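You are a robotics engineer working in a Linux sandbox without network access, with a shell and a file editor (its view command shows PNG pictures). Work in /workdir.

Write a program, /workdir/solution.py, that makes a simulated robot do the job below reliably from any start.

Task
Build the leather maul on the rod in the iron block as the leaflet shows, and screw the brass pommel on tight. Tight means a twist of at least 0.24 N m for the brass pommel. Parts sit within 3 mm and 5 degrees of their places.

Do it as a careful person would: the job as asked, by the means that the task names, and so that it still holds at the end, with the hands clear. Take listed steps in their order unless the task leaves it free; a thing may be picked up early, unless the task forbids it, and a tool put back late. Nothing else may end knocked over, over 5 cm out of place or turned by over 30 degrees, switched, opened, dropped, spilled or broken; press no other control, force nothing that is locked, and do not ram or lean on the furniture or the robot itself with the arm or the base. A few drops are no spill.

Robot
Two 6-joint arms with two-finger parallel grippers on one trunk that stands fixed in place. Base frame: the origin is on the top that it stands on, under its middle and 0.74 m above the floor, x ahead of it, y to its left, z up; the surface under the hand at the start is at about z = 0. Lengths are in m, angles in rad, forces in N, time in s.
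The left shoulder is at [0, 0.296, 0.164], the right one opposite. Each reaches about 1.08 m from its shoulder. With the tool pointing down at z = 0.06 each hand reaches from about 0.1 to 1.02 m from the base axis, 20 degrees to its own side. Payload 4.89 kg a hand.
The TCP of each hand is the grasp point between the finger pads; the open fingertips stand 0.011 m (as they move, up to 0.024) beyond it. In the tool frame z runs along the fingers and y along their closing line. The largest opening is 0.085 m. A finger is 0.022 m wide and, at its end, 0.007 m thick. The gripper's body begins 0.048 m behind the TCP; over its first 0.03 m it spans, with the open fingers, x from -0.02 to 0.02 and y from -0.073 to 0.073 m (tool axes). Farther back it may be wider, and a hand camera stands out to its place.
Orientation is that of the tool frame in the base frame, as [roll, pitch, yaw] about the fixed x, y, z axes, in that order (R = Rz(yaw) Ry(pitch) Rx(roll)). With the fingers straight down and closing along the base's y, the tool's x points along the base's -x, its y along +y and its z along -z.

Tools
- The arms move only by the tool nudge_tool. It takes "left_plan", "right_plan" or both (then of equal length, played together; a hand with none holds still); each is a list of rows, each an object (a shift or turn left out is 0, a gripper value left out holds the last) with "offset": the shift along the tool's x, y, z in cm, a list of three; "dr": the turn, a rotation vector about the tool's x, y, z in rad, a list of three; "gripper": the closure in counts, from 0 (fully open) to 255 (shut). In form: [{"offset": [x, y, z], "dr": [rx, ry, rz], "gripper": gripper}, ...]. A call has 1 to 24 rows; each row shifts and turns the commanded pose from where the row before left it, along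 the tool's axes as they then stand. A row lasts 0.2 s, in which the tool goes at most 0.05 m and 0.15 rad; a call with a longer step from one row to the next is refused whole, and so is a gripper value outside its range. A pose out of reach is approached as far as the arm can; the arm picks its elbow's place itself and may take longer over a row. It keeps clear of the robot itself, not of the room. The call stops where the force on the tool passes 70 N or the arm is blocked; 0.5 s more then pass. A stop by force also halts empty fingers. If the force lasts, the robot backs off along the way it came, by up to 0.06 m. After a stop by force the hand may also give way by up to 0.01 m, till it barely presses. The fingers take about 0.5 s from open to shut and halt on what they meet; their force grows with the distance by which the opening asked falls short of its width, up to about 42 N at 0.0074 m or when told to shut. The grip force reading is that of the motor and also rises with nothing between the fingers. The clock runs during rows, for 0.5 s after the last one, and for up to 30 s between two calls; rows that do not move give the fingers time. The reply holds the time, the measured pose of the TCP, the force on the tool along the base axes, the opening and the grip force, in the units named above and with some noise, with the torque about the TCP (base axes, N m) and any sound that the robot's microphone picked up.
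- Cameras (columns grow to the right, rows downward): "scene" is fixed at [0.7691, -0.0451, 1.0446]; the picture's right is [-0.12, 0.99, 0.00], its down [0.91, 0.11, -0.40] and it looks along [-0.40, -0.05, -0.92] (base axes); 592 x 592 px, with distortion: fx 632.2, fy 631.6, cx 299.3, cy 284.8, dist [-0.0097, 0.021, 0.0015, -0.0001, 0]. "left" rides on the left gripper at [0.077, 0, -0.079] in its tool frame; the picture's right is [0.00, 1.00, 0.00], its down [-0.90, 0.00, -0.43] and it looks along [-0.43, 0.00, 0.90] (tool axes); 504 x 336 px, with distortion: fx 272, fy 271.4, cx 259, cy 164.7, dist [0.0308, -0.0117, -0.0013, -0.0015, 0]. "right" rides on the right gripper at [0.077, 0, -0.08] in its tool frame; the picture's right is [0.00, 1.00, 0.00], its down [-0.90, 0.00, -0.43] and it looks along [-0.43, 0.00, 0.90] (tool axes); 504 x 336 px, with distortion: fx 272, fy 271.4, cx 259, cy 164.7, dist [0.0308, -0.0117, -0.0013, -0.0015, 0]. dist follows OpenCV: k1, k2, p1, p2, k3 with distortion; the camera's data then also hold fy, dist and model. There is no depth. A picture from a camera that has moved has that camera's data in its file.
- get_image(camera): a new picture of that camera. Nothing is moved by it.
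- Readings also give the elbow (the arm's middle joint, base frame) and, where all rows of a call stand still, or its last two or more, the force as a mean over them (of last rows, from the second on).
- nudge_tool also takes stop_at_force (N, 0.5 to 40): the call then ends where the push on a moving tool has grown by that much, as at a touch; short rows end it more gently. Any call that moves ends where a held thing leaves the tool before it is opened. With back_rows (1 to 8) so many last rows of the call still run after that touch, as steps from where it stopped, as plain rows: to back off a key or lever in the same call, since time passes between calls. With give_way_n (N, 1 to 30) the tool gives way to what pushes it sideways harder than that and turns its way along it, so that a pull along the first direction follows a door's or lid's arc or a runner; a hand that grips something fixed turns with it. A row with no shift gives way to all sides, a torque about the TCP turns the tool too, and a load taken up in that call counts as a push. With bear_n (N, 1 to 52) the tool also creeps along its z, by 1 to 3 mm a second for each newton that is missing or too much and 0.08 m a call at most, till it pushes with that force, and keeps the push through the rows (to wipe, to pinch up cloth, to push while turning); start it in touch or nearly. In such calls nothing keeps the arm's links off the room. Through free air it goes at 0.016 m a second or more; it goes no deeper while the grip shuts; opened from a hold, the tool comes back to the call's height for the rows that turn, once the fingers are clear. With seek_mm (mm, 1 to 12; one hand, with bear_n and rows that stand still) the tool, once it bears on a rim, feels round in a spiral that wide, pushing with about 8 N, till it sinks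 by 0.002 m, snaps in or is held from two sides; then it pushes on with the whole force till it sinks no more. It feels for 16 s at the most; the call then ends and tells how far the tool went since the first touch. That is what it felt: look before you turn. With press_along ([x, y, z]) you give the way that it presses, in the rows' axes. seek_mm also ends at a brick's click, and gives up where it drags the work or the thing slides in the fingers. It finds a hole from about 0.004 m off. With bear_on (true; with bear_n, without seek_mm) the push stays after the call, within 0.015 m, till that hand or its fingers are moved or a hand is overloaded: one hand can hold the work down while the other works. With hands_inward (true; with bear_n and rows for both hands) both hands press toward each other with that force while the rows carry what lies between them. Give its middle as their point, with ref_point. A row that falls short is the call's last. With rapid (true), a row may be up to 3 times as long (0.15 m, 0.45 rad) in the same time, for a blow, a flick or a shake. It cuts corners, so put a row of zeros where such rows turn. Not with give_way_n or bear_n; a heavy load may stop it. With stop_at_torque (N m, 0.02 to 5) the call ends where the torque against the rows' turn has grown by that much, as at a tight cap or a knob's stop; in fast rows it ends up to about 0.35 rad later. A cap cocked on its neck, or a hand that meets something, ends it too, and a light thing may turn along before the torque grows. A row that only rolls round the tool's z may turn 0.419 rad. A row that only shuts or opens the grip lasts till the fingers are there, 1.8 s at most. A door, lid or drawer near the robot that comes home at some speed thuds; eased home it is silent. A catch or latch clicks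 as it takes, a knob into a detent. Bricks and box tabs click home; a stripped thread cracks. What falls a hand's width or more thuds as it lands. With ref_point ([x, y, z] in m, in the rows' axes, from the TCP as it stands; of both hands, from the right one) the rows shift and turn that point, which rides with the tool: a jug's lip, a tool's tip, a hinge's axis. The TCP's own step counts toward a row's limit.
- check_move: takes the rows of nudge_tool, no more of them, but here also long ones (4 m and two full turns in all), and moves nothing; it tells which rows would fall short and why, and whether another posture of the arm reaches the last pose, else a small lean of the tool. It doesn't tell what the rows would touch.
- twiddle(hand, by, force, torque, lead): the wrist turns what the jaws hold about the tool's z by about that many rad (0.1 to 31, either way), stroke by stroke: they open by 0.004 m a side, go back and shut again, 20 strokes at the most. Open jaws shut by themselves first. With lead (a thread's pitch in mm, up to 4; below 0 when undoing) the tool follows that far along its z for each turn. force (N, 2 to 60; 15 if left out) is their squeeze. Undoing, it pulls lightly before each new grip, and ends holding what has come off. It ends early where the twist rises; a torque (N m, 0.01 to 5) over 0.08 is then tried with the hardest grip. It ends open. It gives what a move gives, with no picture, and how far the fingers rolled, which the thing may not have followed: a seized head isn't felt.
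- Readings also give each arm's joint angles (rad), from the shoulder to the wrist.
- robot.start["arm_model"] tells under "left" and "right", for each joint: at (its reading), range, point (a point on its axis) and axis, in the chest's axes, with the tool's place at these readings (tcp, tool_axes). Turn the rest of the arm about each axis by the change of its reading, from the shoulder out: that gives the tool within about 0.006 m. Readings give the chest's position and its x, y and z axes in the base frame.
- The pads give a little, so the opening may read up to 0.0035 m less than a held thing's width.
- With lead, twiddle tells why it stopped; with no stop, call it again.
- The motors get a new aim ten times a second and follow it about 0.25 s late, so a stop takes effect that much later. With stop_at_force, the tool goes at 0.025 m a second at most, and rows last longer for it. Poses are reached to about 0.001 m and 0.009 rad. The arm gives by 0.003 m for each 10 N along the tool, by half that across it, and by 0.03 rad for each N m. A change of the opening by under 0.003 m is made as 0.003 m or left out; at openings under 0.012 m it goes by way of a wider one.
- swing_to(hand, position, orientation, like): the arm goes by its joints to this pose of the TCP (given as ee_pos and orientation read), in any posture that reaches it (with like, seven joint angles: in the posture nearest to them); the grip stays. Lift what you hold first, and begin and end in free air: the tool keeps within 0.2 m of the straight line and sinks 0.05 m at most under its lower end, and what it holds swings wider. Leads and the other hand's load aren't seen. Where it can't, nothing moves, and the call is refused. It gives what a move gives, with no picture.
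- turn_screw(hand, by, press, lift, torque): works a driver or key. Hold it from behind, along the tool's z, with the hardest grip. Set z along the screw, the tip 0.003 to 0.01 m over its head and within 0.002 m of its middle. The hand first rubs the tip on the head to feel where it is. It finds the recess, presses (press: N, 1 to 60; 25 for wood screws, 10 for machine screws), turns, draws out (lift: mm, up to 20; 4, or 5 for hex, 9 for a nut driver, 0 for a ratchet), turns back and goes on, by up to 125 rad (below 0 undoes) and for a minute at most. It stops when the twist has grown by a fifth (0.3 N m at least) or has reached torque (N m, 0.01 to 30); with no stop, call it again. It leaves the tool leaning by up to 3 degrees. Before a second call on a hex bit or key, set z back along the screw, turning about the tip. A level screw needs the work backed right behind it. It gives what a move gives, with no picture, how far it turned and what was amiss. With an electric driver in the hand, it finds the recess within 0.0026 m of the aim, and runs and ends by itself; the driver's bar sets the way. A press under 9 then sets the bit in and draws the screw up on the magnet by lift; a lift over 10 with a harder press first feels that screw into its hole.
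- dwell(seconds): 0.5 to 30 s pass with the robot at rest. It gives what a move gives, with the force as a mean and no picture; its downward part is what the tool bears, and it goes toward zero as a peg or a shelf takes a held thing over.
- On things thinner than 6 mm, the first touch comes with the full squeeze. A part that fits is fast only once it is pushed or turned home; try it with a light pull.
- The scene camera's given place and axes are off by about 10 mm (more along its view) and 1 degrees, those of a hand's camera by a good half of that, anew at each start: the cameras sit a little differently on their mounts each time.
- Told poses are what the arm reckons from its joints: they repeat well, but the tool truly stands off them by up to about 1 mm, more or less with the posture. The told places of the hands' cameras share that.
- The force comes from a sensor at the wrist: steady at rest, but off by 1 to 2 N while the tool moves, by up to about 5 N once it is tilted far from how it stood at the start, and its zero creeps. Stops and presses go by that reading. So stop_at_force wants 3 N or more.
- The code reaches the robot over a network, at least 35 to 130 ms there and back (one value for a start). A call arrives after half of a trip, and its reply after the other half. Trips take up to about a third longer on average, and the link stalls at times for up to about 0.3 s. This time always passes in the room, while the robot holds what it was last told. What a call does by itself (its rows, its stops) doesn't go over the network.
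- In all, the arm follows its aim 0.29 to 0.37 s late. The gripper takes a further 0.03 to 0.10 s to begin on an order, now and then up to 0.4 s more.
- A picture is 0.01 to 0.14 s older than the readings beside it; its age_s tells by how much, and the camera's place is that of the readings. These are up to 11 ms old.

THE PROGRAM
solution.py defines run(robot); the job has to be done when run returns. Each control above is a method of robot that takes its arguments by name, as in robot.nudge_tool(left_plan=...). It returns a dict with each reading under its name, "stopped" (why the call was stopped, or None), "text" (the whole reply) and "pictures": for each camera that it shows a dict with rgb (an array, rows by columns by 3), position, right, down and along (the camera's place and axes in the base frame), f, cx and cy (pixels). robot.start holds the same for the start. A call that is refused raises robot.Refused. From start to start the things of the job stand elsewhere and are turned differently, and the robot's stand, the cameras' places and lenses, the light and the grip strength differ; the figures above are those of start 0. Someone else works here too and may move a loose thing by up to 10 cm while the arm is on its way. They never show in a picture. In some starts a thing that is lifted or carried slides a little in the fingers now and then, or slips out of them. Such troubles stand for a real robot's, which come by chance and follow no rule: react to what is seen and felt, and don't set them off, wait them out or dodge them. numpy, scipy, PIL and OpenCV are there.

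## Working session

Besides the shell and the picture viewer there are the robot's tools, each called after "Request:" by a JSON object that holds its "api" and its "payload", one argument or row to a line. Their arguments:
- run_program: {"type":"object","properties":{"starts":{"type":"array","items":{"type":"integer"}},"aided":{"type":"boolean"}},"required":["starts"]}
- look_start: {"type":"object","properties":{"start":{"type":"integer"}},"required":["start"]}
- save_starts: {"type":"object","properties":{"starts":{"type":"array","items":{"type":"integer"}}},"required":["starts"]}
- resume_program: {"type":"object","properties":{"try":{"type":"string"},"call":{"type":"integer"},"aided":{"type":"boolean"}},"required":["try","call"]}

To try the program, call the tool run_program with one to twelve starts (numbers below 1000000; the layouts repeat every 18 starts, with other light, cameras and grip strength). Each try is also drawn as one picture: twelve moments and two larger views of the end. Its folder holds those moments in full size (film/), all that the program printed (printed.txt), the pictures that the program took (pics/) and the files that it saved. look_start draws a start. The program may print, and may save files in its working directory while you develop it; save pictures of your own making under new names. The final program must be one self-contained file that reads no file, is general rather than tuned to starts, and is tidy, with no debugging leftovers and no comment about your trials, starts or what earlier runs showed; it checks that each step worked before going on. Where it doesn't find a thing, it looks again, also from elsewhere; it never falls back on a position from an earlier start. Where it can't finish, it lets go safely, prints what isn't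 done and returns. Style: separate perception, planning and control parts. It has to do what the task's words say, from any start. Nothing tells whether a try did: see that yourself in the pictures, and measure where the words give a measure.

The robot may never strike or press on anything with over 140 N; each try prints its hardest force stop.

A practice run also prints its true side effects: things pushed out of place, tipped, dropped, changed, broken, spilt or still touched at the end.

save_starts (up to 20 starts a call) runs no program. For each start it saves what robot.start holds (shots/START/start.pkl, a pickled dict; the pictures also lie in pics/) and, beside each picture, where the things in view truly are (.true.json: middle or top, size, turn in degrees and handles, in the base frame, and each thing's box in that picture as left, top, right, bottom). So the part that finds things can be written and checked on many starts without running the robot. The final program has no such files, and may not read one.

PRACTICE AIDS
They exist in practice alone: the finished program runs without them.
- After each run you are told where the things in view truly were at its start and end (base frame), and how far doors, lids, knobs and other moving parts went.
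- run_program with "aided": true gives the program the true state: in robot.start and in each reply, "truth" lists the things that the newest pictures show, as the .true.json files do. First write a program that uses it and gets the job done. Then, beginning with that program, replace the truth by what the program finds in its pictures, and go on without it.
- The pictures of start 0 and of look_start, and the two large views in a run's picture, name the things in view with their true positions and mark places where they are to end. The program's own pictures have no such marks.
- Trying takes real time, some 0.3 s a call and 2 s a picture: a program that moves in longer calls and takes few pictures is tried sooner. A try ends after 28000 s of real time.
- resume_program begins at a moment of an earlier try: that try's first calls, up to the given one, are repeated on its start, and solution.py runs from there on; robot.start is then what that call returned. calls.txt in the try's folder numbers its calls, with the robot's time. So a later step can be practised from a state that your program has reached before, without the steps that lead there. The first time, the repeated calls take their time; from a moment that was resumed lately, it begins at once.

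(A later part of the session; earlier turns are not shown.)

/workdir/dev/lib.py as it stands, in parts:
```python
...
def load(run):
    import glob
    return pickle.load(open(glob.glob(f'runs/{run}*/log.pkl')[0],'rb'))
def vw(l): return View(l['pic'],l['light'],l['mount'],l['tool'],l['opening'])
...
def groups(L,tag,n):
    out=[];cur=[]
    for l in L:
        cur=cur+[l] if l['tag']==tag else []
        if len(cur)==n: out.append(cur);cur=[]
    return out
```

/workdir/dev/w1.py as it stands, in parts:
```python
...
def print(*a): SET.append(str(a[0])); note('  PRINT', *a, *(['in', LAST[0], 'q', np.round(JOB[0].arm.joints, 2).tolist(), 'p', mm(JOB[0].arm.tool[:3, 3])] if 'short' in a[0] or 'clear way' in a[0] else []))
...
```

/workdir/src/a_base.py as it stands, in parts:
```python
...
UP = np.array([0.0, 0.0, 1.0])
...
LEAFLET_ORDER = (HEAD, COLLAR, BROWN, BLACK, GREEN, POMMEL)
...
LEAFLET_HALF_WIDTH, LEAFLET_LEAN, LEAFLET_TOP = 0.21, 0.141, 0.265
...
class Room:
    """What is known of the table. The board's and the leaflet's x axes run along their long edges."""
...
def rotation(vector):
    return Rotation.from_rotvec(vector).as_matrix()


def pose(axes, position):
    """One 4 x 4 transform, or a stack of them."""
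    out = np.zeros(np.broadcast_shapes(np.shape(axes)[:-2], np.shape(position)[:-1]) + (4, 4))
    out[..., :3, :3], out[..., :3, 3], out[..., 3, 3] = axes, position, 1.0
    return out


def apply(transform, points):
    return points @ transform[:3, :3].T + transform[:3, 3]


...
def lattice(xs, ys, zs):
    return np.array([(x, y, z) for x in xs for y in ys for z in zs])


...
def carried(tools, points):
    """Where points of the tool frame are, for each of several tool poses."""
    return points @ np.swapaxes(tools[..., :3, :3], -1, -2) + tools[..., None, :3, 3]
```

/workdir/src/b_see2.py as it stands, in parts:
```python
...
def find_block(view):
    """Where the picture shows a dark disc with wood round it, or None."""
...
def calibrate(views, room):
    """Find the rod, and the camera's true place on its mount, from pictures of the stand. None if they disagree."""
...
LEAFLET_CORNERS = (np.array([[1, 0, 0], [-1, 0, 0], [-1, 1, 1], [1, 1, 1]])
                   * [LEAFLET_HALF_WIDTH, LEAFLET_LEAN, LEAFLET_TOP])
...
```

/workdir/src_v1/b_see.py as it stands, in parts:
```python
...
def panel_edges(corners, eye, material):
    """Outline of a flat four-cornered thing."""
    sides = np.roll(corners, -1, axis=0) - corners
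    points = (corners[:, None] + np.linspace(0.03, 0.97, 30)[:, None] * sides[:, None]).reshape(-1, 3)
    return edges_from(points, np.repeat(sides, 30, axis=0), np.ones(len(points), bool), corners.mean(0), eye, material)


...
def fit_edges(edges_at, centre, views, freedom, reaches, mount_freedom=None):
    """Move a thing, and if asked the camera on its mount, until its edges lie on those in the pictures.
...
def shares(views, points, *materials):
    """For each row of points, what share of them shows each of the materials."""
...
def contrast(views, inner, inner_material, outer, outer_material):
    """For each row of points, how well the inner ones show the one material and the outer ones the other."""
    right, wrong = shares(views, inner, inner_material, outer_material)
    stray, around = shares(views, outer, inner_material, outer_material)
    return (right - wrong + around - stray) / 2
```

```bash
cd /workdir && cat src/c_plan.py
```

```text
# ======================================================================================
# Planning
# ======================================================================================

def pad_contact(tools, body):
    """For each tool pose, the length over which the pads would touch the part's band."""
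    low, high = body.shape.band
    line = carried(np.linalg.inv(tools), body.at(np.linspace(low, high, 30)[:, None]))
    depth = fingertip(2 * body.shape.radius) - line[..., 2]
    touching = (np.abs(line[..., 0]) < FINGER_HALF_WIDTH + 0.001) & (depth > -0.001) & (depth < 0.035)
    return touching.mean(-1) * (high - low)


def body_spheres(body):
    """Spheres that cover a part."""
    radius = min(body.shape.radius, body.shape.height / 2, 0.012)
    ring = (body.shape.radius - radius) * heading(np.arange(8) * np.pi / 4) @ frame(body.axis).T
    reach = body.shape.height / 2 - radius
    points = np.vstack([body.at(h) + ring for h in (-reach, 0.0, reach)])
    return points, np.full(len(points), radius + 0.002)


def narrowest(gaps):
    """The least of the gaps along a way, leaving aside how it gets out of its first place and into its last."""
    around = np.minimum(np.maximum.accumulate(gaps), np.maximum.accumulate(gaps[::-1])[::-1])
    return gaps[gaps < around - 0.002].min(initial=1.0)


class ArmModel:
    """Closed-form model of an arm, elbow up. The left arm is the right one's mirror image."""
    UPPER_ARM, FOREARM, SIDESTEP, WRIST, TOOL = 0.425, 0.392, 0.134, 0.1, 0.242
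    REACH = 0.811
    UPPER, WRIST_SPHERES = slice(0, 19), slice(36, None)
    JOINTS = [0, 1, 3, 4, 5, 6]

    def __init__(self, start, side):
        model = start["arm_model"][side]
        self.mirror = np.array([1.0, 1.0 if side == "right" else -1.0, 1.0])
        self.shoulder = (np.array(model["point"][0]) + start["chest position"]) * self.mirror
        self.limits = np.array(model["range"])[self.JOINTS]

    def fold(self, out, up):
        """Shoulder and elbow angles that put the forearm's end there, and whether it is in reach."""
        a, b = self.UPPER_ARM, self.FOREARM
        elbow = np.arccos(np.clip((out ** 2 + up ** 2 - a ** 2 - b ** 2) / (2 * a * b), -1, 1))
        lift = np.arctan2(out, up) - np.arctan2(b * np.sin(elbow), a + b * np.cos(elbow))
        return lift, elbow, np.hypot(out, up) <= self.REACH

    def raised(self, joints, rise):
        """The posture with the hand that much higher, and drawn in if the arm is too short for that."""
        _, lift, elbow = joints[:3]
        out = self.UPPER_ARM * np.sin(lift) + self.FOREARM * np.sin(lift + elbow)
        up = self.UPPER_ARM * np.cos(lift) + self.FOREARM * np.cos(lift + elbow) + rise
        out = min(out, np.sqrt(max(self.REACH ** 2 - up ** 2, 0)))
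        change = np.array(self.fold(out, up)[:2]) - [lift, elbow]
        return joints + [0, *change, change.sum(), 0, 0]

    def solve(self, tool):
        """Joint angles for tool poses, and whether each lies well within the arm's range."""
        x, z = tool[..., :3, 0] * self.mirror, tool[..., :3, 2] * self.mirror
        wrist = tool[..., :3, 3] * self.mirror - self.TOOL * z - self.shoulder
        distance = np.hypot(wrist[..., 0], wrist[..., 1])
        base = np.arctan2(wrist[..., 1], wrist[..., 0]) - np.arcsin(np.minimum(1, self.SIDESTEP / distance))
        ahead = heading(base)
        side = np.cross(UP, ahead)
        link = unit(np.cross(z, side))
        end = wrist - self.WRIST * link
        lift, elbow, reached = self.fold(np.sum(end * ahead, -1), end[..., 2])
        middle = self.limits[3].mean()
        pitch = wrap(np.arctan2(link[..., 2], np.sum(link * ahead, -1)) + lift + elbow - middle) + middle
        swing = angle_between(z, side)
        roll = np.arctan2(np.sum(np.cross(x, link) * z, -1), -np.sum(link * x, -1))
        joints = np.stack([base, lift, elbow, pitch, swing, roll], -1)
        inside = np.all((joints > self.limits[:, 0] + 0.08) & (joints < self.limits[:, 1] - 0.08), -1)
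        return joints, inside & reached & (np.sin(swing) > 0.3) & (distance > 0.17)

    def place(self, joints):
        """Tool poses for joint angles, and middles and radii of spheres that cover the links."""
        base, lift, elbow, pitch, swing, roll = (joints[..., k, None] for k in range(6))
        ahead = heading(base[..., 0])
        side = np.cross(UP, ahead)

        def leaning(angle):
            return np.sin(angle) * ahead + np.cos(angle) * UP

        bend = self.shoulder + self.UPPER_ARM * leaning(lift)
        end = bend + self.FOREARM * leaning(lift + elbow)
        link = leaning(np.pi / 2 - pitch + lift + elbow)
        corner = end + self.SIDESTEP * side
        wrist = corner + self.WRIST * link
        z = np.cos(swing) * side + np.sin(swing) * np.cross(side, link)
        x = np.sin(roll) * np.cross(link, z) - np.cos(roll) * link
        capsules = (
            (self.shoulder + 0.09 * side, self.shoulder + 0.15 * side, 0.06, 3),
            (self.shoulder + 0.138 * side, bend + 0.138 * side, 0.048, 16),
            (bend + 0.02 * side, bend + 0.147 * side, 0.058, 4),
            (bend + 0.007 * side, end + 0.007 * side, 0.042, 13),
            (end - 0.015 * side, corner, 0.044, 5),
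            (corner - 0.015 * link, wrist, 0.044, 4),
            (wrist - 0.02 * z, wrist + 0.115 * z, 0.041, 6),
        )
        points = np.concatenate([np.linspace(a, b, n, axis=-2) for a, b, _, n in capsules], -2) * self.mirror
        radii = np.concatenate([[r] * n for _, _, r, n in capsules])
        tcp, x, z = (wrist + self.TOOL * z) * self.mirror, x * self.mirror, z * self.mirror
        return pose(np.stack([x, np.cross(z, x), z], -1), tcp), points, radii


@dataclass
class Move:
    """A straight move of the hand, from a pose in free air to a pose at work."""
    start: np.ndarray
    end: np.ndarray
    cost: float
    opening: float
    part: Body = None           # what a grasp takes

    def resembles(self, other):
        change = np.linalg.inv(self.end) @ other.end
        return np.linalg.norm(change[:3, 3]) < 0.015 and Rotation.from_matrix(change[:3, :3]).magnitude() < 0.5


class Planner:
    """Chooses poses and routes for one arm that keep it clear of the room and of the robot."""
    AZIMUTHS = np.radians(np.arange(-180, 180, 10))
    HEADROOM = 0.28
    HOVER = 0.065

    def __init__(self, model, room):
        self.model, self.room = model, room
        self.other_arm = np.zeros((0, 3)), np.zeros(0)
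        room.posts.append(Body(SHOULDER, model.shoulder * model.mirror * [1, 1, 0] + SHOULDER.height / 2 * UP, UP))

    def robot_gap(self, points, radii, links, link_radii):
        """Distance of the wrist and the hand from the pole, both arms' bases and links."""
        upper = ArmModel.UPPER
        own = np.linalg.norm(points[..., None, :] - links[..., None, upper, :][..., ::3, :], axis=-1)
        other = np.linalg.norm(points[..., None, :] - self.other_arm[0][::3], axis=-1)
        arms = np.minimum((own - link_radii[upper][::3]).min(-1), (other - self.other_arm[1][::3]).min(-1, initial=1))
        return (np.min([arms - 0.03] + [post.gap(points) for post in self.room.posts], axis=0) - radii).min(-1)

    def clearance(self, joints, opening, load=None, without=None):
        """For each posture, the least distance of arm, hand and load from what they must not touch."""
        tools, links, link_radii = self.model.place(joints)
        hand, hand_radii = hand_spheres(opening)
        if load is not None:
            hand, hand_radii = (np.concatenate(pair) for pair in zip((hand, hand_radii), body_spheres(load)))
        first, wrist = ArmModel.UPPER.stop, ArmModel.WRIST_SPHERES.start - ArmModel.UPPER.stop
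        points = np.concatenate([links[..., first:, :], carried(tools, hand)], -2)
        radii = np.concatenate([link_radii[first:] + 0.005, hand_radii])
        gap = self.robot_gap(points[..., wrist::2, :], radii[wrist::2], links, link_radii)
        if self.room.leaflet is None:
            return np.minimum(gap, (points[..., 2] - radii).min(-1) - self.HEADROOM)
        standing = (self.room.standing_gap(points, without) - radii).min(-1)
        upper_arm = (self.room.leaflet_gap(links[..., :first, :]) - link_radii[:first]).min(-1)
        floor = (self.room.floor_gap(points) - radii).min(-1)
        return np.min([gap, standing, upper_arm, np.where(floor > 0.001, 1.0, floor - 0.001)], axis=0)

    def moves(self, starts, ends, opening, costs=0.0, without=None, near=None):
        """The possible ones of these straight moves, the roomiest and easiest first."""
        shares = np.linspace(0, 1, 4)[:, None, None]
        joints, possible = self.model.solve(shifted(starts, shares * (ends - starts)[:, :3, 3]))
        possible = possible.all(0) & (np.ptp(joints, axis=0).max(-1) < 1.5)
        gap = np.full(len(starts), -1.0)
        if possible.any():
            gap[possible] = self.clearance(joints[:, possible], opening, without=without).min(0)
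        costs = costs + 0.03 / (np.clip(gap, 0, 0.04) + 0.005) + 0.5 * np.cos(joints[-1, :, 4]) ** 2
        if near is not None:
            costs = costs + 0.1 * np.linalg.norm(joints[0] - near, axis=-1)
        return [Move(starts[i], ends[i], costs[i], opening) for i in np.argsort(costs) if gap[i] > 0.003]

    def detours(self, start, goal):
        """Pairs of postures to pass on the way: raised more and more, then also bent aside at random."""
        heights = self.model.place(np.array([start, goal]))[0][:, 2, 3]
        pairs = [np.array([self.model.raised(q, max(level - z, 0)) for q, z in zip((start, goal), heights)])
                 for level in (0.0, 0.15, 0.2, 0.26, 0.32, 0.38, 0.45)]
        bends = np.random.default_rng(0).normal(0, 0.25, (12, len(pairs), 2, 6))
        return [*pairs, *np.clip(pairs + bends, *(self.model.limits + [0.1, -0.1]).T).reshape(-1, 2, 6)]

    def route(self, start, goal, opening, load=None):
        """Tool poses from one posture to another, round what is in the way. None if there is no way."""
        best, least = None, 0.003
        for up, down in self.detours(start, goal):
            path = np.vstack([start] + [self.steps(a, b) for a, b in ((start, up), (up, down), (down, goal))])
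            gap = narrowest(self.clearance(path, opening, load))
            if gap > least and np.sin(path[:, 4]).min() > 0.2:
                best, least = self.model.place(path[1:])[0], gap
            if least > 0.015:
                break
        return best

    def steps(self, start, goal):
        """Postures on the way from one to another, each a row's length from the last."""
        tools = self.model.place(np.linspace(start, goal, 21))[0]
        shift = np.linalg.norm(np.diff(tools[:, :3, 3], axis=0), axis=-1).max()
        turn = Rotation.from_matrix(np.swapaxes(tools[:-1, :3, :3], 1, 2) @ tools[1:, :3, :3]).magnitude().max()
        return np.linspace(start, goal, int(20 * max(shift / 0.035, turn / 0.12)) + 2)[1:]

    def views(self, target, standoff, lean, azimuth, near):
        """Poses that show the target ahead of the fingers, the nearest to this distance, lean and azimuth first."""
        azimuths, leans, farther = lattice(self.AZIMUTHS, np.radians(np.arange(-30, 51, 10)), [0, 0.1, 0.25]).T
        axes = tool_axes(azimuths, leans)
        tools = pose(axes, target - (standoff + farther[:, None]) * axes[..., 2])
        costs = 2 * np.abs(leans - lean) + 15 * farther
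        if azimuth is not None:
            costs = costs + 2 * np.abs(wrap(azimuths - azimuth))
        if self.room.leaflet is not None:
            sight = np.linspace(carried(tools, CAMERA[None])[:, 0], target, 14, axis=1)
            far = np.linalg.norm(sight - target, axis=-1) > 0.05
            costs = costs + 2.0 * np.any(far & (self.room.standing_gap(sight) < 0.015), axis=1)
        return self.moves(tools, tools, FULL_OPENING, costs, near=near)

    def grasps(self, body, lean, near):
        """Ways down to a part that take it across its axis, with the fingers at this lean to the axis.

        The pads stay off the floor and, if they come from the part's top, short of its foot.
        """
        shape, width, found = body.shape, 2 * body.shape.radius, []
        for end in (body, body.reversed()) if shape.reversible else (body,):
            axes = frame(end.axis) @ tool_axes(self.AZIMUTHS, lean)
            axes = axes[(np.abs(axes[:, 2, 1]) < 0.35) & (axes[:, 2, 2] < -0.3)]
            if not len(axes):
                continue
            tools = pose(axes, end.at(np.mean(shape.band)) - (fingertip(width) - 0.013) * axes[..., 2])
            pads = hand_spheres(width + 0.006)[0][:24]
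            if np.cos(lean) > 0.1:
                beyond = ((end.at(0.002 - shape.height / 2) - carried(tools, pads)) @ end.axis).max(-1)
                tools = shifted(tools, np.maximum(beyond, 0)[:, None] * end.axis)
            for _ in range(4):
                lack = 0.0022 - self.room.floor_gap(carried(tools, pads)).min(-1)
                tools = shifted(tools, np.maximum(lack, 0)[:, None] * (UP - axes[:, 2:, 1] * axes[..., 1]))
            touch = pad_contact(tools, end)
            costs = 0.004 / (np.minimum(touch, 0.02) + 0.001) + 3 * np.abs(axes[:, 2, 1])
            for play, extra in ((0.024, 0.0), (0.012, 1.0)):
                hand, radii = hand_spheres(width + play)
                fits = (touch > 0.0035) & ((body.gap(carried(tools, hand)) - radii).min(-1) > 0)
                moves = self.moves(shifted(tools[fits], self.HOVER * UP), tools[fits], width + play,
                                   costs[fits] + extra, without=shape.name, near=near)
                found += [replace(move, part=end) for move in moves]
        return sorted(found, key=lambda move: move.cost)

    def holding(self, held, centres, tilt):
        """Tool poses, at all azimuths, that put the held part's middle there, tilted so far from upright."""
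        turns = rotation(self.AZIMUTHS[:, None] * UP) @ rotation([0.0, tilt, 0.0])
        axes = turns @ frame(held.axis, np.cross(held.axis, [0.0, 1.0, 0.0]) * -1).T
        return pose(axes, np.reshape(centres, (-1, 1, 3)) - axes @ held.centre).reshape(-1, 4, 4)

    def threadings(self, held, near=None):
        """Ways down the rod for a held part."""
        above, seat = self.room.on_rod(held.shape, ROD_TOP + 0.025), self.room.seat(held.shape)
        starts, ends = (self.holding(held, centre, 0.0) for centre in (above.centre, seat.at(0.004)))
        return self.moves(starts, ends, 2 * held.shape.radius + 0.012, without=held.shape.name, near=near)

    def set_downs(self, held, tilt, near=None):
        """Ways to put a held part on a free spot of the board, on the side of the left arm."""
        shape, home = held.shape, self.room.rod + [0.0, 0.15, 0.0]
        spots = apply(self.room.board, lattice(np.linspace(-0.19, 0.19, 11), np.linspace(-0.085, 0.085, 5), [BOARD_TOP]))
        free = self.room.standing_gap(spots + 0.015 * UP, without=shape.name) - shape.radius
        costs = 0.05 / np.clip(free, 0.005, 0.07) + 4 * np.linalg.norm(spots - home, axis=-1)
        best = [i for i in np.argsort(costs) if free[i] > 0.025][:24]
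        height = abs(np.cos(tilt)) * shape.height / 2 + abs(np.sin(tilt)) * shape.radius
        ends = self.holding(held, spots[best] + (height + 0.002) * UP, tilt)
        return self.moves(shifted(ends, self.HOVER * UP), ends, 2 * shape.radius + 0.012,
                          np.repeat(costs[best], len(self.AZIMUTHS)), without=shape.name, near=near)

    def handy(self, moves, part):
        """The first few of these moves that leave the part, given in the tool frame, fit for the next grasp."""
        def fit(body):
            return self.grasps(body, np.radians(135 if body.axis[2] < -0.7 else 55), None)

        return list(islice((move for move in moves[:200] if fit(part.moved(move.end))), 8)) or moves

    def deliveries(self, held, tilt):
        return self.threadings(held) if tilt is None else self.set_downs(held, tilt)

    def screwings(self, near):
        """Ways straight down over the pommel as it sits on the rod."""
        ends = pose(tool_axes(self.AZIMUTHS, 0.0), self.room.rod + (THREAD_START + fingertip(0.034) + 0.003) * UP)
        return self.moves(shifted(ends, 0.04 * UP), ends, 2 * POMMEL.radius + 0.016, near=near)


def gripped(body, tool):
    """The part in the tool frame, once the pads have centred it between them."""
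    held = body.moved(np.linalg.inv(tool))
    return Body(body.shape, held.centre * [1, 0, 1], unit(held.axis * [1, 0, 1]))


def entry_offsets():
    """Spots at which to try a part on the rod, along and across the pads, the likeliest first."""
    spots = lattice(np.arange(-6, 7), np.arange(-2, 3), [0])[:, :2] @ np.array([[1, 0], [0.5, 0.87]]) * 0.0026
    return spots[np.argsort(np.linalg.norm(spots * [0.45, 1], axis=1), kind="stable")[:21]]


def by_its_ends(body):
    """An upright stand-in for a lying part, as wide as that is long."""
    radius, half = body.shape.radius, body.shape.height / 2
    shape = replace(body.shape, profile=((half, -radius), (half, radius)), band=(-0.005, 0.01), reversible=False)
    return Body(shape, body.centre, UP)


def choose_grasps(planner, joints, body, failed):
    """Grasps of a part, the best first, and the tilt at which to set it down: None if it goes on the rod.

    What cannot be threaded as it lies is first moved to a free spot, and what is upside down is turned over
    by way of its side. Grasps like those that failed come last.
    """
    from_top = np.radians([40, 50, 60, 30, 70, *range(20, -81, -10)])
    from_foot = np.radians([135, -135, 120, -120, 150, -150])
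    from_side = np.radians([90, -90, 70, -70, 110, -110, 45, -45, 135, -135, 25, -25, 155, -155])
    plans = [(body, None, from_top), (body, 0.0, from_top)]
    if body.axis[2] < -0.7:
        plans += [(body, np.pi / 2, from_foot), (body, -np.pi / 2, from_foot), (body, np.pi, np.pi - from_top)]
    elif body.axis[2] < 0.7:
        plans += [(body, np.pi / 2, from_side), (body, -np.pi / 2, from_side), (by_its_ends(body), 0.0, from_top)]
    for part, tilt, leans in plans:
        found = []
        for rank, lean in enumerate(leans):
            grasps = [grasp for grasp in planner.grasps(part, lean, joints)
                      if part is body or abs(grasp.end[:3, 1] @ body.axis) > 0.99]
            if grasps and planner.deliveries(gripped(grasps[0].part, grasps[0].end), tilt):
                found += [replace(grasp, cost=grasp.cost + 0.15 * rank + 3 * sum(map(grasp.resembles, failed)))
                          for grasp in grasps]
        if found:
            return sorted(found, key=lambda grasp: grasp.cost), tilt
    return [], None
```

```bash
cd /workdir && cat src/d_arm.py src/e_job.py
```

```text
# ======================================================================================
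# Control
# ======================================================================================

class Setback(Exception):
    """A step did not work. It may be tried again after a new look."""


class Arm:
    """One arm with its gripper and camera."""
    ROWS_PER_CALL = 22
    OPENING_PER_COUNT = 0.000334

    def __init__(self, robot, side, room):
        self.robot, self.side = robot, side
        self.model = ArmModel(robot.start, side)
        self.planner = Planner(self.model, room)
        self.readings = robot.start
        self.mount = np.eye(4)  # the camera's true place in its told frame
        self.light = None       # the camera's colour cast
        self.held = None        # the part in the fingers, in the tool frame

    @property
    def tool(self):
        axes = Rotation.from_euler("xyz", self.readings[f"{self.side}_orientation"]).as_matrix()
        return pose(axes, self.readings[f"{self.side}_ee_pos"])

    @property
    def joints(self):
        return np.array(self.readings[f"{self.side}_joint angles"])[ArmModel.JOINTS]

    @property
    def opening(self):
        return self.readings[f"{self.side}_opening"]

    @property
    def foot(self):
        """Where the middle of the held part's foot is, unless it has slid."""
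        return apply(self.tool, self.held.at(-self.held.shape.height / 2))

    def rows(self, tools):
        """The plan that leads from the present pose through these poses."""
        steps = np.linalg.inv([self.tool, *tools[:-1]]) @ tools
        turns = Rotation.from_matrix(steps[:, :3, :3]).as_rotvec()
        return [{"offset": (100 * step[:3, 3]).tolist(), "dr": turn.tolist()} for step, turn in zip(steps, turns)]

    def nudge(self, rows, **options):
        self.readings = self.robot.nudge_tool(**{f"{self.side}_plan": rows}, **options)
        return self.readings["stopped"]

    def follow(self, tools, **options):
        """Pass through the poses and come to rest. Returns why the robot stopped early, or None."""
        for first in range(0, len(tools), self.ROWS_PER_CALL):
            part = tools[first:first + self.ROWS_PER_CALL]
            rest = [{"offset": [0, 0, 0]}] * 2 if first + len(part) == len(tools) else []
            stopped = self.nudge(self.rows(part) + rest, **options)
            if stopped:
                return stopped
            if np.linalg.norm(self.tool[:3, 3] - part[-1][:3, 3]) > 0.008:
                return "the arm fell short"
        return None

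    def slide(self, goal):
        """Go straight to a pose through free air."""
        stopped = self.follow(straight(self.tool, goal))
        if stopped:
            raise Setback(stopped)

    def feel(self, goal, force, slack, step=0.004):
        """Go slowly and straight to a pose, or to a touch on the way. Returns whether it came within the slack.

        A touch before that counts only if a second one follows.
        """
        for _ in range(2):
            self.follow(straight(self.tool, goal, step), stop_at_force=force)
            if np.linalg.norm((goal - self.tool)[:3, 3]) < slack:
                return True
        return False

    def allows(self, tools):
        """Whether the robot itself finds that it can pass through these poses."""
        picked = tools[np.unique(np.linspace(0, len(tools) - 1, self.ROWS_PER_CALL).round().astype(int))]
        return "fall short" not in self.robot.check_move(**{f"{self.side}_plan": self.rows(picked)})["text"]

    def go(self, moves):
        """Travel to the start of the first of these moves that can be made, and return that move."""
        for move in moves[:12]:
            route = self.planner.route(self.joints, self.model.solve(move.start)[0], self.opening, self.held)
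            if route is not None and self.allows(np.concatenate([route, [move.end]])):
                stopped = self.follow(route)
                if stopped:
                    raise Setback(stopped)
                return move
        raise Setback(f"no clear way for the {self.side} arm")

    def set_opening(self, width):
        counts = (FULL_OPENING - width) / self.OPENING_PER_COUNT
        self.nudge([{"gripper": int(np.clip(round(counts), 0, 255))}])

    def grip(self, held):
        """Shut the fingers on a part that is expected there in the tool frame."""
        self.set_opening(0.0)
        self.held = held
        if abs(self.opening - 2 * held.shape.radius) > 0.004:
            self.release()
            raise Setback(f"the fingers did not get the {held.shape.name}")

    def check_grip(self):
        if self.opening < self.held.shape.radius:
            raise Setback(f"the {self.held.shape.name} slipped out")

    def foot_at(self, point):
        """The present pose, shifted so that the middle of the held part's foot is at that point."""
        return shifted(self.tool, point - self.foot)

    def release(self):
        self.set_opening(2 * self.held.shape.radius + 0.014)
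        self.held = None

    def lay_down(self):
        """Let go where the hand is: lower what is still in the fingers until it rests on something."""
        if self.held is not None and self.opening > self.held.shape.radius:
            above = self.tool
            self.feel(shifted(above, (0.02 - above[2, 3]) * UP), 4.0, 0.01)
            self.release()
            self.follow(straight(self.tool, above))
        self.held = None

    def twiddle(self, angle, torque, pitch):
        """Screw in what is between the fingers. Returns whether the twist was reached."""
        self.readings = self.robot.twiddle(hand=self.side, by=angle, force=15, torque=torque, lead=pitch)
        return "rose to the torque" in (self.readings["stopped"] or "")

    def rise(self, height):
        """Lift the hand, drawing it in if the arm is too short."""
        self.follow(self.model.place(self.planner.steps(self.joints, self.model.raised(self.joints, height)))[0])

    def park(self):
        """Draw the hand up and back, out of the other arm's way."""
        folded = np.array([self.joints[0], -0.45, 1.1, 0.65, np.pi / 2, 0.0])
        if abs(folded[0]) < np.pi / 2 and np.abs(self.joints - folded).max() > 0.1:
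            self.rise(0.1)
            tool = self.model.place(folded)[0]
            self.go([Move(tool, tool, 0.0, self.opening)])

    def spheres(self):
        """Middles and radii of spheres that cover the arm as it stands."""
        tool, links, link_radii = self.model.place(self.joints)
        hand, hand_radii = hand_spheres(FULL_OPENING)
        return np.vstack([links, apply(tool, hand)]), np.concatenate([link_radii, hand_radii])

    def look(self):
        picture = self.robot.get_image(camera=self.side)["pictures"][self.side]
        return View(picture, self.light, self.mount, self.tool, self.opening)

    def look_at(self, target, standoff, lean, azimuth=None):
        self.go(self.planner.views(target, standoff, lean, azimuth, self.joints))
        return self.look()


class Job:
    """The steps of the build, each checked before the next. The left arm works: the leaflet is in the right one's way."""
    TRIES = 14
    LEAST_TORQUE, PITCH_MM = 0.25, 1.5
    # Views of the whole place: azimuth and lean in degrees; the target's height, distance and shift to the side.
    OVERVIEWS = ((45, -20, 0.05, 0.42, 0.12), (135, -10, 0.05, 0.38, -0.12), (-135, -10, 0.05, 0.38, 0.12),
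                 (-45, 20, 0.12, 0.26, -0.12), (45, 30, 0.12, 0.26, 0.1), (-110, 30, 0.12, 0.26, -0.1))
    # Spots over which the camera, in turn, sees all of the table that is in reach.
    SWEEP = np.array([[0.45, 0, 0], [0.15, 0.15, 0], [0.5, -0.35, 0], [0.7, -0.1, 0], [0.4, 0.3, 0]])

    def __init__(self, robot):
        self.robot, self.room = robot, Room()
        self.arm, self.idle_arm = (Arm(robot, side, self.room) for side in ("left", "right"))
        self.surveys = 0
        self.failed_grasps = []
        self.torque = 0.32          # with a reserve, as far as the fingers can give it
        self.tight = False

    def build(self):
        for shape in LEAFLET_ORDER:
            self.persist(lambda: self.put_on(shape), lambda: shape in self.room.threaded)
        self.persist(self.tighten, lambda: self.tight)

    def persist(self, step, done):
        """Repeat a step until it is done, getting clear after each setback."""
        for _ in range(self.TRIES):
            try:
                step()
            except (Setback, self.robot.Refused) as setback:
                print(f"Setback: {setback}")
                self.get_clear()
            if done():
                return
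        raise Setback("too many setbacks")

    def make_room(self):
        """Get the idle arm out of the way."""
        self.idle_arm.planner.other_arm = self.arm.spheres()
        self.idle_arm.park()
        self.arm.planner.other_arm = self.idle_arm.spheres()

    # Looking

    def find_stand(self):
        """The stand's rough place: from the scene camera if that shows it, else by a sweep over the table."""
        seen = find_block(View(self.robot.get_image(camera="scene")["pictures"]["scene"]))
        spots = [spot for spot in (self.room.rod, seen) if spot is not None]
        for spot in spots + list(self.SWEEP):
            view = self.arm.look_at(spot, 0.45, np.radians(-10))
            rod = find_block(view)
            if rod is not None:
                self.arm.light = view.light
                return rod
        raise Setback("the iron block is not in sight")

    def survey(self):
        """Find all things from pictures taken round the stand, from other sides each time. Calibrate the camera."""
        self.surveys += 1
        self.arm.set_opening(FULL_OPENING)
        rod, views = self.find_stand(), []
        for azimuth, lean, height, standoff, aside in self.OVERVIEWS:
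            azimuth, lean = np.radians([azimuth + 35 * (self.surveys - 1), lean])
            target = rod + height * UP + aside * heading(azimuth + np.pi / 2)
            views.append(self.arm.look_at(target, standoff, lean, azimuth))
        calibration = calibrate(views, replace(self.room, rod=rod))
        if calibration is None:
            raise Setback("the pictures of the stand disagree")
        rod, self.arm.mount = calibration[0], self.arm.mount @ calibration[1]
        board, leaflet = find_board(views, rod), find_leaflet(views, rod)
        if board is None or leaflet is None:
            raise Setback("the board or the leaflet is not in sight")
        self.room.rod, self.room.board, self.room.leaflet = rod, board, leaflet
        self.room.loose = find_parts(views, self.room)

    def inspect(self, rough):
        """A part's exact place, from a close look from above and one from aside. None if it is not there."""
        if rough is None:
            return None
        standoff = 0.11 + rough.shape.height
        views = [self.arm.look_at(rough.centre, standoff, np.radians(lean)) for lean in (-10, 40)]
        return find_part(views, self.room, rough.shape, rough.centre, 0.05)

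    def search(self, shape):
        """Look for a part all over the table."""
        for spot in [self.room.rod, *self.SWEEP]:
            view = self.arm.look_at(spot, 0.35, np.radians(-10), 2.0 * self.surveys)
            body = self.inspect(find_part([view], self.room, shape, spot, 0.35))
            if body is not None:
                return body
        raise Setback(f"the {shape.name} is not in sight")

    def locate(self, shape):
        """Find a part: where it was last seen, else by a new survey, else by a search. None if it is on the rod."""
        body = self.inspect(self.room.loose.get(shape))
        if body is None:
            self.survey()
            body = self.inspect(self.room.loose.get(shape))
        if body is None and not self.check_seat(shape):
            body = self.search(shape)
        return body

    def check_seat(self, shape):
        """Look whether the part has arrived on the rod, and note it if so."""
        seat = self.room.on_rod(shape, THREAD_START) if shape is POMMEL else self.room.seat(shape)
        arrived = shows(self.arm.look_at(seat.centre, 0.13, np.radians(30)), seat, 0.004)
        if arrived:
            self.room.threaded.append(shape)
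        return arrived

    # Handling

    def put_on(self, shape):
        """Thread a part on the rod or, where it lies badly for that, move it to a better place."""
        arm, planner = self.arm, self.arm.planner
        self.make_room()
        try:
            body = self.locate(shape)
            if body is None:
                return
            self.room.loose[shape] = body
            grasps, tilt = choose_grasps(planner, arm.joints, body, self.failed_grasps)
            part = self.pick(body, grasps)
        finally:
            self.room.loose.pop(shape, None)
        if tilt is not None:
            moves = planner.handy(planner.set_downs(arm.held, tilt, arm.joints), part)
            self.room.loose[shape] = part.moved(self.set_down(moves))
            return
        self.thread()
        if not self.check_seat(shape):
            raise Setback(f"the {shape.name} is not in its place on the rod")

    def pick(self, body, grasps):
        """Take and lift a part by the first of these grasps that can be made. Returns it in the tool frame."""
        arm, name = self.arm, body.shape.name
        if not grasps:
            raise Setback(f"the hand cannot get at the {name}")
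        grasp = arm.go(grasps)
        if not shows(arm.look(), body, 0.004):
            raise Setback(f"the {name} has moved")
        arm.set_opening(grasp.opening)
        self.failed_grasps.append(grasp)
        if not arm.feel(grasp.end, 6.0, 0.003):
            raise Setback(f"the hand met something on its way to the {name}")
        arm.grip(gripped(grasp.part, arm.tool))
        self.failed_grasps.pop()
        arm.slide(grasp.start)
        arm.check_grip()
        return body.moved(np.linalg.inv(grasp.end))

    def set_down(self, moves):
        """Put the held part down by the first of these moves that can be made. Returns the pose of letting go."""
        arm = self.arm
        move = arm.go(moves)
        arm.feel(shifted(move.end, -0.012 * UP), 4.0, 0.014)
        arm.check_grip()
        tool = arm.tool
        arm.release()
        arm.slide(move.start)
        return tool

    def thread(self):
        arm, shape = self.arm, self.arm.held.shape
        move = arm.go(arm.planner.threadings(arm.held, arm.joints))
        self.enter(0.003 if shape is POMMEL else 0.012)
        if shape is not POMMEL:
            arm.feel(arm.foot_at(self.room.seat(shape).at(-shape.height / 2 - 0.006)), 12.0, 0.012)
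        arm.release()
        arm.slide(shifted(arm.tool, (move.start - arm.tool)[2, 3] * UP))

    def enter(self, depth):
        """Get the held part that deep on the rod. It may have slid in the fingers, so this goes by touch.

        First its foot feels the rod's top beside the bore. Then it tries spots round about, until it sinks deeper.
        """
        arm, hover, name = self.arm, self.arm.foot_at(self.room.rod), self.arm.held.shape.name
        aside = unit(hover[:3, 1] * [1, 1, 0])

        def probe(offset, start, end):
            arm.slide(shifted(hover, offset + start * UP))
            arm.feel(shifted(hover, offset + end * UP), 7.0, 0.015, step=0.002)
            arm.check_grip()
            return arm.foot[2]

        top = probe(0.007 * aside, ROD_TOP + 0.02, ROD_TOP - 0.012)
        if top < ROD_TOP - 0.008:
            raise Setback(f"the {name} does not meet the rod")
        for offset in entry_offsets() @ [np.cross(UP, aside), aside]:
            arm.slide(shifted(arm.tool, (top + 0.004 - arm.foot[2]) * UP))
            if probe(offset, top + 0.004, top - depth - 0.008) < top - depth:
                return
        raise Setback(f"the {name} does not go on the rod")

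    def tighten(self):
        """Take the pommel from above as it sits on the rod, and turn it until it is down and the twist is reached."""
        arm = self.arm
        move = arm.go(arm.planner.screwings(arm.joints))
        arm.set_opening(move.opening)
        if not arm.feel(move.end, 6.0, 0.003):
            raise Setback("the hand met something on its way to the pommel")
        twisted = any(arm.twiddle(20.0, self.torque, self.PITCH_MM) for _ in range(3))
        arm.set_opening(move.opening)
        arm.slide(move.start)
        seat = self.room.seat(POMMEL)
        if not shows(arm.look_at(seat.centre, 0.1, np.radians(50)), seat, 0.003):
            raise Setback("the pommel is not down")
        if not twisted:
            self.torque = max(self.torque - 0.025, self.LEAST_TORQUE)
            raise Setback("the fingers slip on the pommel")
        self.tight = True

    def get_clear(self):
        """Lift the hand out of its work, and put down what it still holds."""
        arm = self.arm
        if arm.tool[2, 3] < 0.35:
            arm.rise(0.08)
        if arm.held is None:
            return
        try:
            arm.check_grip()
            tilts = np.radians([0, 90, -90, 180])
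            self.set_down(sum((arm.planner.set_downs(arm.held, tilt, arm.joints)[:6] for tilt in tilts), []))
        except (Setback, self.robot.Refused):
            arm.lay_down()


def run(robot):
    job = Job(robot)
    try:
        job.build()
    except Setback as setback:
        missing = [shape.name for shape in LEAFLET_ORDER if shape not in job.room.threaded]
        print(f"Not done ({setback}). Not on the rod: {', '.join(missing) or 'nothing'}. The pommel is not tight.")
    job.get_clear()
```

```bash
cd /workdir && cat dev/lib.py dev/w1.py dev/w2.py dev/d.sh dev/ed.py; ls runs | tr '\n' ' '; nproc
```

```text
import sys,time,pickle;sys.path.insert(0,'dev')
exec(open('src/a_base.py').read()+open('src/b_see.py').read()+(open('src/b_see2.py').read() if __import__('os').path.exists('src/b_see2.py') else '')+open('src/c_plan.py').read())
exec(open('dev/ptest.py').read().split("from cam0 import truth")[1].split("if __name__")[0])
from data import logs,sheet
np.set_printoptions(precision=4, suppress=True, linewidth=170)
def overlay(view,edgesets,centre=None,size=100,zoom=4,show=True):
    c=view.project(centre) if centre is not None else None
    im=view.image.clip(0,255).astype(np.uint8)
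    if c is None: o=np.zeros(2);crop=im
    else: o=np.round(c)-size//2;crop=cv2.warpAffine(im,np.array([[1,0,-o[0]],[0,1,-o[1]]]),(size,size))
    crop=cv2.resize(crop,None,fx=zoom,fy=zoom,interpolation=cv2.INTER_CUBIC)
    for e in edgesets:
        for p,out in zip(view.project(e.points),e.outer):
            q=((p-o+.5)*zoom-.5);cv2.circle(crop,(int(round(q[0])),int(round(q[1]))),1 if zoom>1.5 else 0,(255,0,0) if out else (0,80,255),-1)
    return crop
PAL=dict(mat=(0,110,110),wood=(230,190,140),white=(255,255,255),black=(0,0,0),brown=(200,40,0),green=(0,255,0),brass=(255,220,0))
def classes(v):
    s=sum(v.maps[k] for k in PAL);im=sum(v.maps[k][...,None]*np.array(c) for k,c in PAL.items())+(1-s)[...,None]*np.array([120,0,200])
    return (im*(0.5+0.5*v.clear[...,None])).astype(np.uint8)
SH={s.name:s for s in LEAFLET_ORDER};NM=dict(zip(LEAFLET_ORDER,names))
def load(run):
    import glob
    return pickle.load(open(glob.glob(f'runs/{run}*/log.pkl')[0],'rb'))
def vw(l): return View(l['pic'],l['light'],l['mount'],l['tool'],l['opening'])
def held_of(l): return Body(SH[l['held'][0]],l['held'][1],l['held'][2])
def room_l(l): return Room(*l['room'],threaded=list(LEAFLET_ORDER[:l['threaded']]))
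def groups(L,tag,n):
    out=[];cur=[]
    for l in L:
        cur=cur+[l] if l['tag']==tag else []
        if len(cur)==n: out.append(cur);cur=[]
    return out


# ---- dev wrapper
import pickle, time, traceback
np.set_printoptions(precision=1, suppress=True, linewidth=200)
NAMES = dict(zip([s.name for s in LEAFLET_ORDER], ['maul head','brass collar','brown leather grip','black leather grip','green leather grip','brass pommel']))
TR = {}; LAST = ['']; LOG = []; DET = open('detail.txt', 'w'); JOB = [None]; STEP = ['']
def note(*a): _print(*a, file=DET, flush=True)
_print = print; SET = []
def print(*a): SET.append(str(a[0])); note('  PRINT', *a, *(['in', LAST[0], 'q', np.round(JOB[0].arm.joints, 2).tolist(), 'p', mm(JOB[0].arm.tool[:3, 3])] if 'short' in a[0] or 'clear way' in a[0] else []))
def mm(v): return np.round(np.array(v) * 1000, 1)
def true(name): return np.array(TR[name]['centre']) if name in TR else np.full(3, np.nan)
def deg(b): return 'tilt %.0f' % np.degrees(np.arccos(np.clip(b.axis[2], -1, 1)))
class Spy:
    def __init__(s, r): s.r = r; s.start = r.start; s.Refused = r.Refused; s.n = 0; s.t = 0
    def __getattr__(s, k):
        def f(**kw):
            rep = getattr(s.r, k)(**kw); s.n += 1; s.t = rep.get('t', s.t); J = JOB[0]; side = J.arm.side
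            for t in rep.get('truth') or []: TR[t['name']] = t
            if k == 'get_image' and kw['camera'] == 'left' and len(LOG) < 160: LOG.append(dict(n=s.n, tag=STEP[-1], pic=rep['pictures']['left'], tool=J.arm.tool, opening=J.arm.opening, truth={t['name']: t for t in rep.get('truth') or []}, threaded=len(J.room.threaded), mount=J.arm.mount, light=J.arm.light, room=(J.room.rod, J.room.board, J.room.leaflet), loose={x.name: (b.centre, b.axis) for x, b in J.room.loose.items()}))
            extra = [l for l in rep['text'].split('\n') if l and not l.startswith(('left', 'right', 'chest', 't:', 'stopped'))] if k in ('nudge_tool', 'twiddle', 'swing_to') else []
            st = (rep.get('stopped') or '').split(';')[0].replace('the force on the tool changed by as much as was asked', 'FORCE')
            if k == 'check_move' and 'fall short' in rep['text']: note('    CHECK', rep['text'][:260].replace('\n', ' | '))
            if k != 'check_move' and (st or extra): note('    #%d' % s.n, k, st, extra, 'p', mm(rep[side + '_ee_pos']), 'F', rep[side + '_wrist_force'], 'w', rep[side + '_opening'])
            return rep
        return f
def wrap_method(name):
    old = getattr(Job, name)
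    def new(self, *a):
        STEP.append(name); LAST[0] = name; note('#%d t%.0f' % (self.robot.n, self.robot.t), name, self.arm.side, *[x.name for x in a if isinstance(x, Shape)]); n0 = self.robot.n
        if name == 'enter' and 'truth' in self.robot.start:
            self.arm.look(); h = self.arm.held; n = NAMES[h.shape.name]
            note('  HELD', h.shape.name, 'slid (tool)', mm(apply(np.linalg.inv(self.arm.tool), true(n)) - h.centre), 'lean %.0f' % np.degrees(np.arctan2(-h.axis[0], -h.axis[2])), 'true tilt', TR.get(n, {}).get('tilt'))
        try: out = old(self, *a)
        finally: STEP.pop()
        if name == 'survey': note('  SURVEY rod err', mm(self.room.rod - true('iron block'))[:2], 'mount', mm(self.arm.mount[:3, 3]), [(s.name.split()[s.material != 'brass' and 0 or s.material == 'brass'], float(np.round(np.linalg.norm(mm(b.centre - true(NAMES[s.name])))))) for s, b in self.room.loose.items()])
        if name == 'inspect' and out: b = out; note('  AT', b.shape.name, mm(b.centre), 'err', mm(b.centre - true(NAMES[b.shape.name])), deg(b), TR.get(NAMES[b.shape.name], {}).get('tilt'))
        if name == 'inspect' and a[0] and not out: note('  NOT AT', a[0].shape.name, mm(a[0].centre), 'true', TR.get(NAMES[a[0].shape.name]))
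        if name == 'enter': note('  ENTERED after', (self.robot.n - n0 - 2) // 3, 'foot', mm(self.arm.foot - self.room.rod))
        return out
    setattr(Job, name, new)
for n in 'survey inspect search check_seat put_on pick set_down thread enter tighten get_clear'.split(): wrap_method(n)
_init = Job.__init__
def init(self, robot): _init(self, robot); JOB[0] = self
Job.__init__ = init
_shows = shows
def shows(view, body, within):
    found, fit = fit_part([view], body, turns=(0, 0, 0)); core = body.centre + 0.6 * (body.surface() - body.centre); r = _shows(view, body, within)
    note('  SHOWS', r, STEP[-1], body.shape.name, 'col %.2f sup %.2f aside %.1f' % (shares([view], core[None], body.shape.material)[0, 0], fit.support, 1000 * np.linalg.norm(np.cross(found.centre - body.centre, unit(body.centre - view.eye)))), 'true off', mm(true(NAMES.get(body.shape.name)) - body.centre))
    return r
_cg = choose_grasps
def choose_grasps(*a):
    t = time.time(); r = _cg(*a); h = r[0] and gripped(r[0][0].part, r[0][0].end)
    note('  CHOICE', r[0] and (h.shape in LEAFLET_ORDER or 'ENDS', r[1], len(r[0]), 'cost %.1f lean %.0f' % (r[0][0].cost, np.degrees(np.arctan2(-h.axis[0], -h.axis[2])))), '%.1fs' % (time.time() - t))
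    return r
_run = run
def run(robot):
    spy = Spy(robot); t0 = time.process_time()
    try: _run(spy)
    except Exception: _print(traceback.format_exc()[-900:])
    finally:
        pickle.dump(LOG, open('log.pkl', 'wb'))
        short = [x.replace('Setback: ', '').replace('the ', '') if 'left the tool' not in x else 'LOST' for x in SET]
        _print('tight', JOB[0].tight, 'calls', spy.n, 't', spy.t, 'cpu', round(time.process_time() - t0), {x[:70]: short.count(x) for x in short})

_follow = Arm.follow
def follow(self, tools, **o):
    r = _follow(self, tools, **o)
    if r == 'the arm fell short': note('    SHORT by', mm(np.linalg.norm(tools[:, :3, 3] - self.tool[:3, 3], axis=1)).round()[-12:], len(tools), np.round(self.model.solve(tools[-1])[0], 2).tolist())
    return r
Arm.follow = follow

# ---- dev only: let go of each part once on its way to the rod
_thread = Job.thread; DROPPED = []; RNG = [None]
def thread(self):
    arm = self.arm; s = arm.held.shape
    if RNG[0] is None: RNG[0] = np.random.default_rng(int(self.robot.start['pictures']['scene']['rgb'].sum()))
    if DROPPED.count(s) >= (2 if s in (COLLAR, POMMEL) else 1): return _thread(self)
    DROPPED.append(s); move = arm.planner.threadings(arm.held, arm.joints)[0]
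    route = arm.planner.route(arm.joints, arm.model.solve(move.start)[0], arm.opening, arm.held)[:20]
    k = RNG[0].integers(1, len(route)); rows = arm.rows(route[:k + 1]); rows[k]['gripper'] = int((0.085 - 2 * s.radius - 0.012) / 0.000334)
    arm.nudge(rows); note('  FORCED p', mm(arm.tool[:3, 3])); arm.held = None
    raise Setback('forced')
Job.thread = thread
#!/bin/bash
grep -v -E "FORCE \[|SHOWS True|ENTERED after 1|check_seat left|inspect left|enter left|pick left|put_on left|get_clear|survey left|thread left|twiddle" runs/$1/detail.txt | sed -E 's/SURVEY rod err \[[^]]*\] mount \[[^]]*\]/SURVEY/; s/\.0\)/)/g; s/[(),'"'"']//g; s/PRINT Setback: the/!!/' | cut -c1-${2:-200} | uniq
def sub(f,a,b):
    f='src/'+f;s=open(f).read(); assert s.count(a)==1,(f,a,s.count(a)); open(f,'w').write(s.replace(a,b))
def tail(f,a,b):
    f='src/'+f;s=open(f).read(); assert s.count(a)==1,(f,a,s.count(a)); open(f,'w').write(s[:s.index(a)]+b)
def between(f,a,z,b):
    f='src/'+f;s=open(f).read(); assert s.count(a)==1,(f,a,s.count(a)); i=s.index(a); open(f,'w').write(s[:i]+b+s[s.index(z,i):])
002_start3 003_start4 004_start10 005_start10 006_start10 007_start10 008_start0 008_start1 009_start10 009_start11 009_start12 009_start14 009_start16 009_start17 009_start2 009_start3 009_start4 009_start5 009_start7 009_start9 010_start10 011_start0 011_start1 011_start2 011_start3 012_start4 012_start5 012_start7 012_start9 013_start12 014_start12 015_start12 016_start24 016_start26 016_start29 016_start31 016_start32 016_start33 016_start34 016_start35 017_start36 017_start37 017_start38 017_start39 017_start40 017_start41 018_start36 018_start41 018_start42 018_start43 018_start44 018_start45 019_start43 020_start36 020_start44 020_start46 020_start47 020_start48 020_start50 021_start36 021_start44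 021_start46 021_start47 022_start46 2
```

```bash
cd /workdir && cat > tmp/lf1.py <<'E'
exec(open('dev/lib.py').read())
import glob,os
def cands(views,rod):
    backs = rotation(np.radians(np.arange(0, 360, 6))[:, None] * UP)
    feet = lattice(np.arange(-0.3, 0.31, 0.03), np.arange(0.1, 0.35, 0.015), [0.0])
    places = pose(backs[:, None], rod + feet @ np.swapaxes(backs, 1, 2)).reshape(-1, 4, 4)
    top = np.array([0.0, LEAFLET_LEAN, LEAFLET_TOP])
    along = lattice(np.linspace(-0.19, 0.19, 8), [0], [0])
    face = np.vstack([along + 0.05 * top, along + 0.4 * top])
    front = np.vstack([along - [0, 0.012, 0], lattice([-0.235, 0.235], [-0.01, 0.02], [0])])
    scores = contrast(views, carried(places, face), "white", carried(places, front), "mat")
    best = [side[np.argmax(scores[side])] for side in np.split(np.arange(len(places)), 10)]
    out=[]
    for i in best:
        place=places[i]
        fit = fit_edges(lambda t,e:[panel_edges(apply(t @ place, LEAFLET_CORNERS), e, 'white')], place[:3, 3], views, [0.02, 0.02, 0, 0, 0, 0.1], (12, 10, 8, 6, 4, 2, 1.5))
        p=fit.transform@place
        full=np.vstack([along+k*top for k in (0.05,0.3,0.5,0.7,0.95)])
        w=shares(views,apply(p,full)[None],'white')[0,0]
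        out.append((fit.support,fit.evidence,scores[i],contrast(views, carried(p[None], face), "white", carried(p[None], front), "mat")[0],w,p[0,3],p[1,3],np.degrees(np.arctan2(p[1,0],p[0,0]))))
    return np.array(out)
res={}
for d in sorted(glob.glob('runs/01[6-8]*/log.pkl')+glob.glob('runs/02[01]*/log.pkl')):
    run=d.split('/')[1]
    try: L=pickle.load(open(d,'rb'))
    except Exception as e: print(run,e);continue
    for g in groups(L,'survey',7):
        try: views=[vw(l) for l in g[1:]]
        except Exception as e: print(run,'bad',e);break
        rod=find_block(vw(g[0]))
        if rod is None: print(run,'noblock');continue
        c=calibrate(views,Room(rod=rod,threaded=list(LEAFLET_ORDER[:g[0]['threaded']])))
        if c is None: print(run,'nocal');continue
        o=cands(views,c[0]);res[run,g[0]['n']]=o
        k=np.argsort(-o[:,0])[:2]
        print(run,g[0]['n'],np.round(o[k[0]],2).tolist(),np.round(o[k[1]],2).tolist(),flush=True)
pickle.dump(res,open('tmp/lf1.pkl','wb'))
E
timeout 570 python3 tmp/lf1.py > tmp/lf1.txt 2>&1; wc -l tmp/lf1.txt; head -5 tmp/lf1.txt
```

```text
158 tmp/lf1.txt
016_start24 8 [0.61, 50.53, 0.87, 0.86, 0.93, 0.57, 0.09, -42.06] [0.56, 107.95, 0.85, 0.82, 0.9, 0.26, -0.18, 134.48]
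016_start24 47 [0.59, 114.2, 0.84, 0.83, 0.88, 0.26, -0.18, 134.09] [0.57, 46.48, 0.86, 0.86, 0.92, 0.43, 0.22, -42.17]
016_start26 8 [0.61, 123.24, 0.82, 0.78, 0.88, 0.28, -0.21, 130.16] [0.61, 122.99, 0.49, 0.78, 0.88, 0.28, -0.21, 130.16]
016_start26 76 [0.59, 121.5, 0.46, 0.79, 0.88, 0.28, -0.21, 130.03] [0.59, 121.33, 0.81, 0.79, 0.88, 0.28, -0.21, 130.01]
016_start29 8 [0.58, 50.62, 0.6, 0.87, 0.94, 0.62, 0.06, -44.57] [0.57, 102.98, 0.92, 0.83, 0.87, 0.26, -0.21, 129.54]
```

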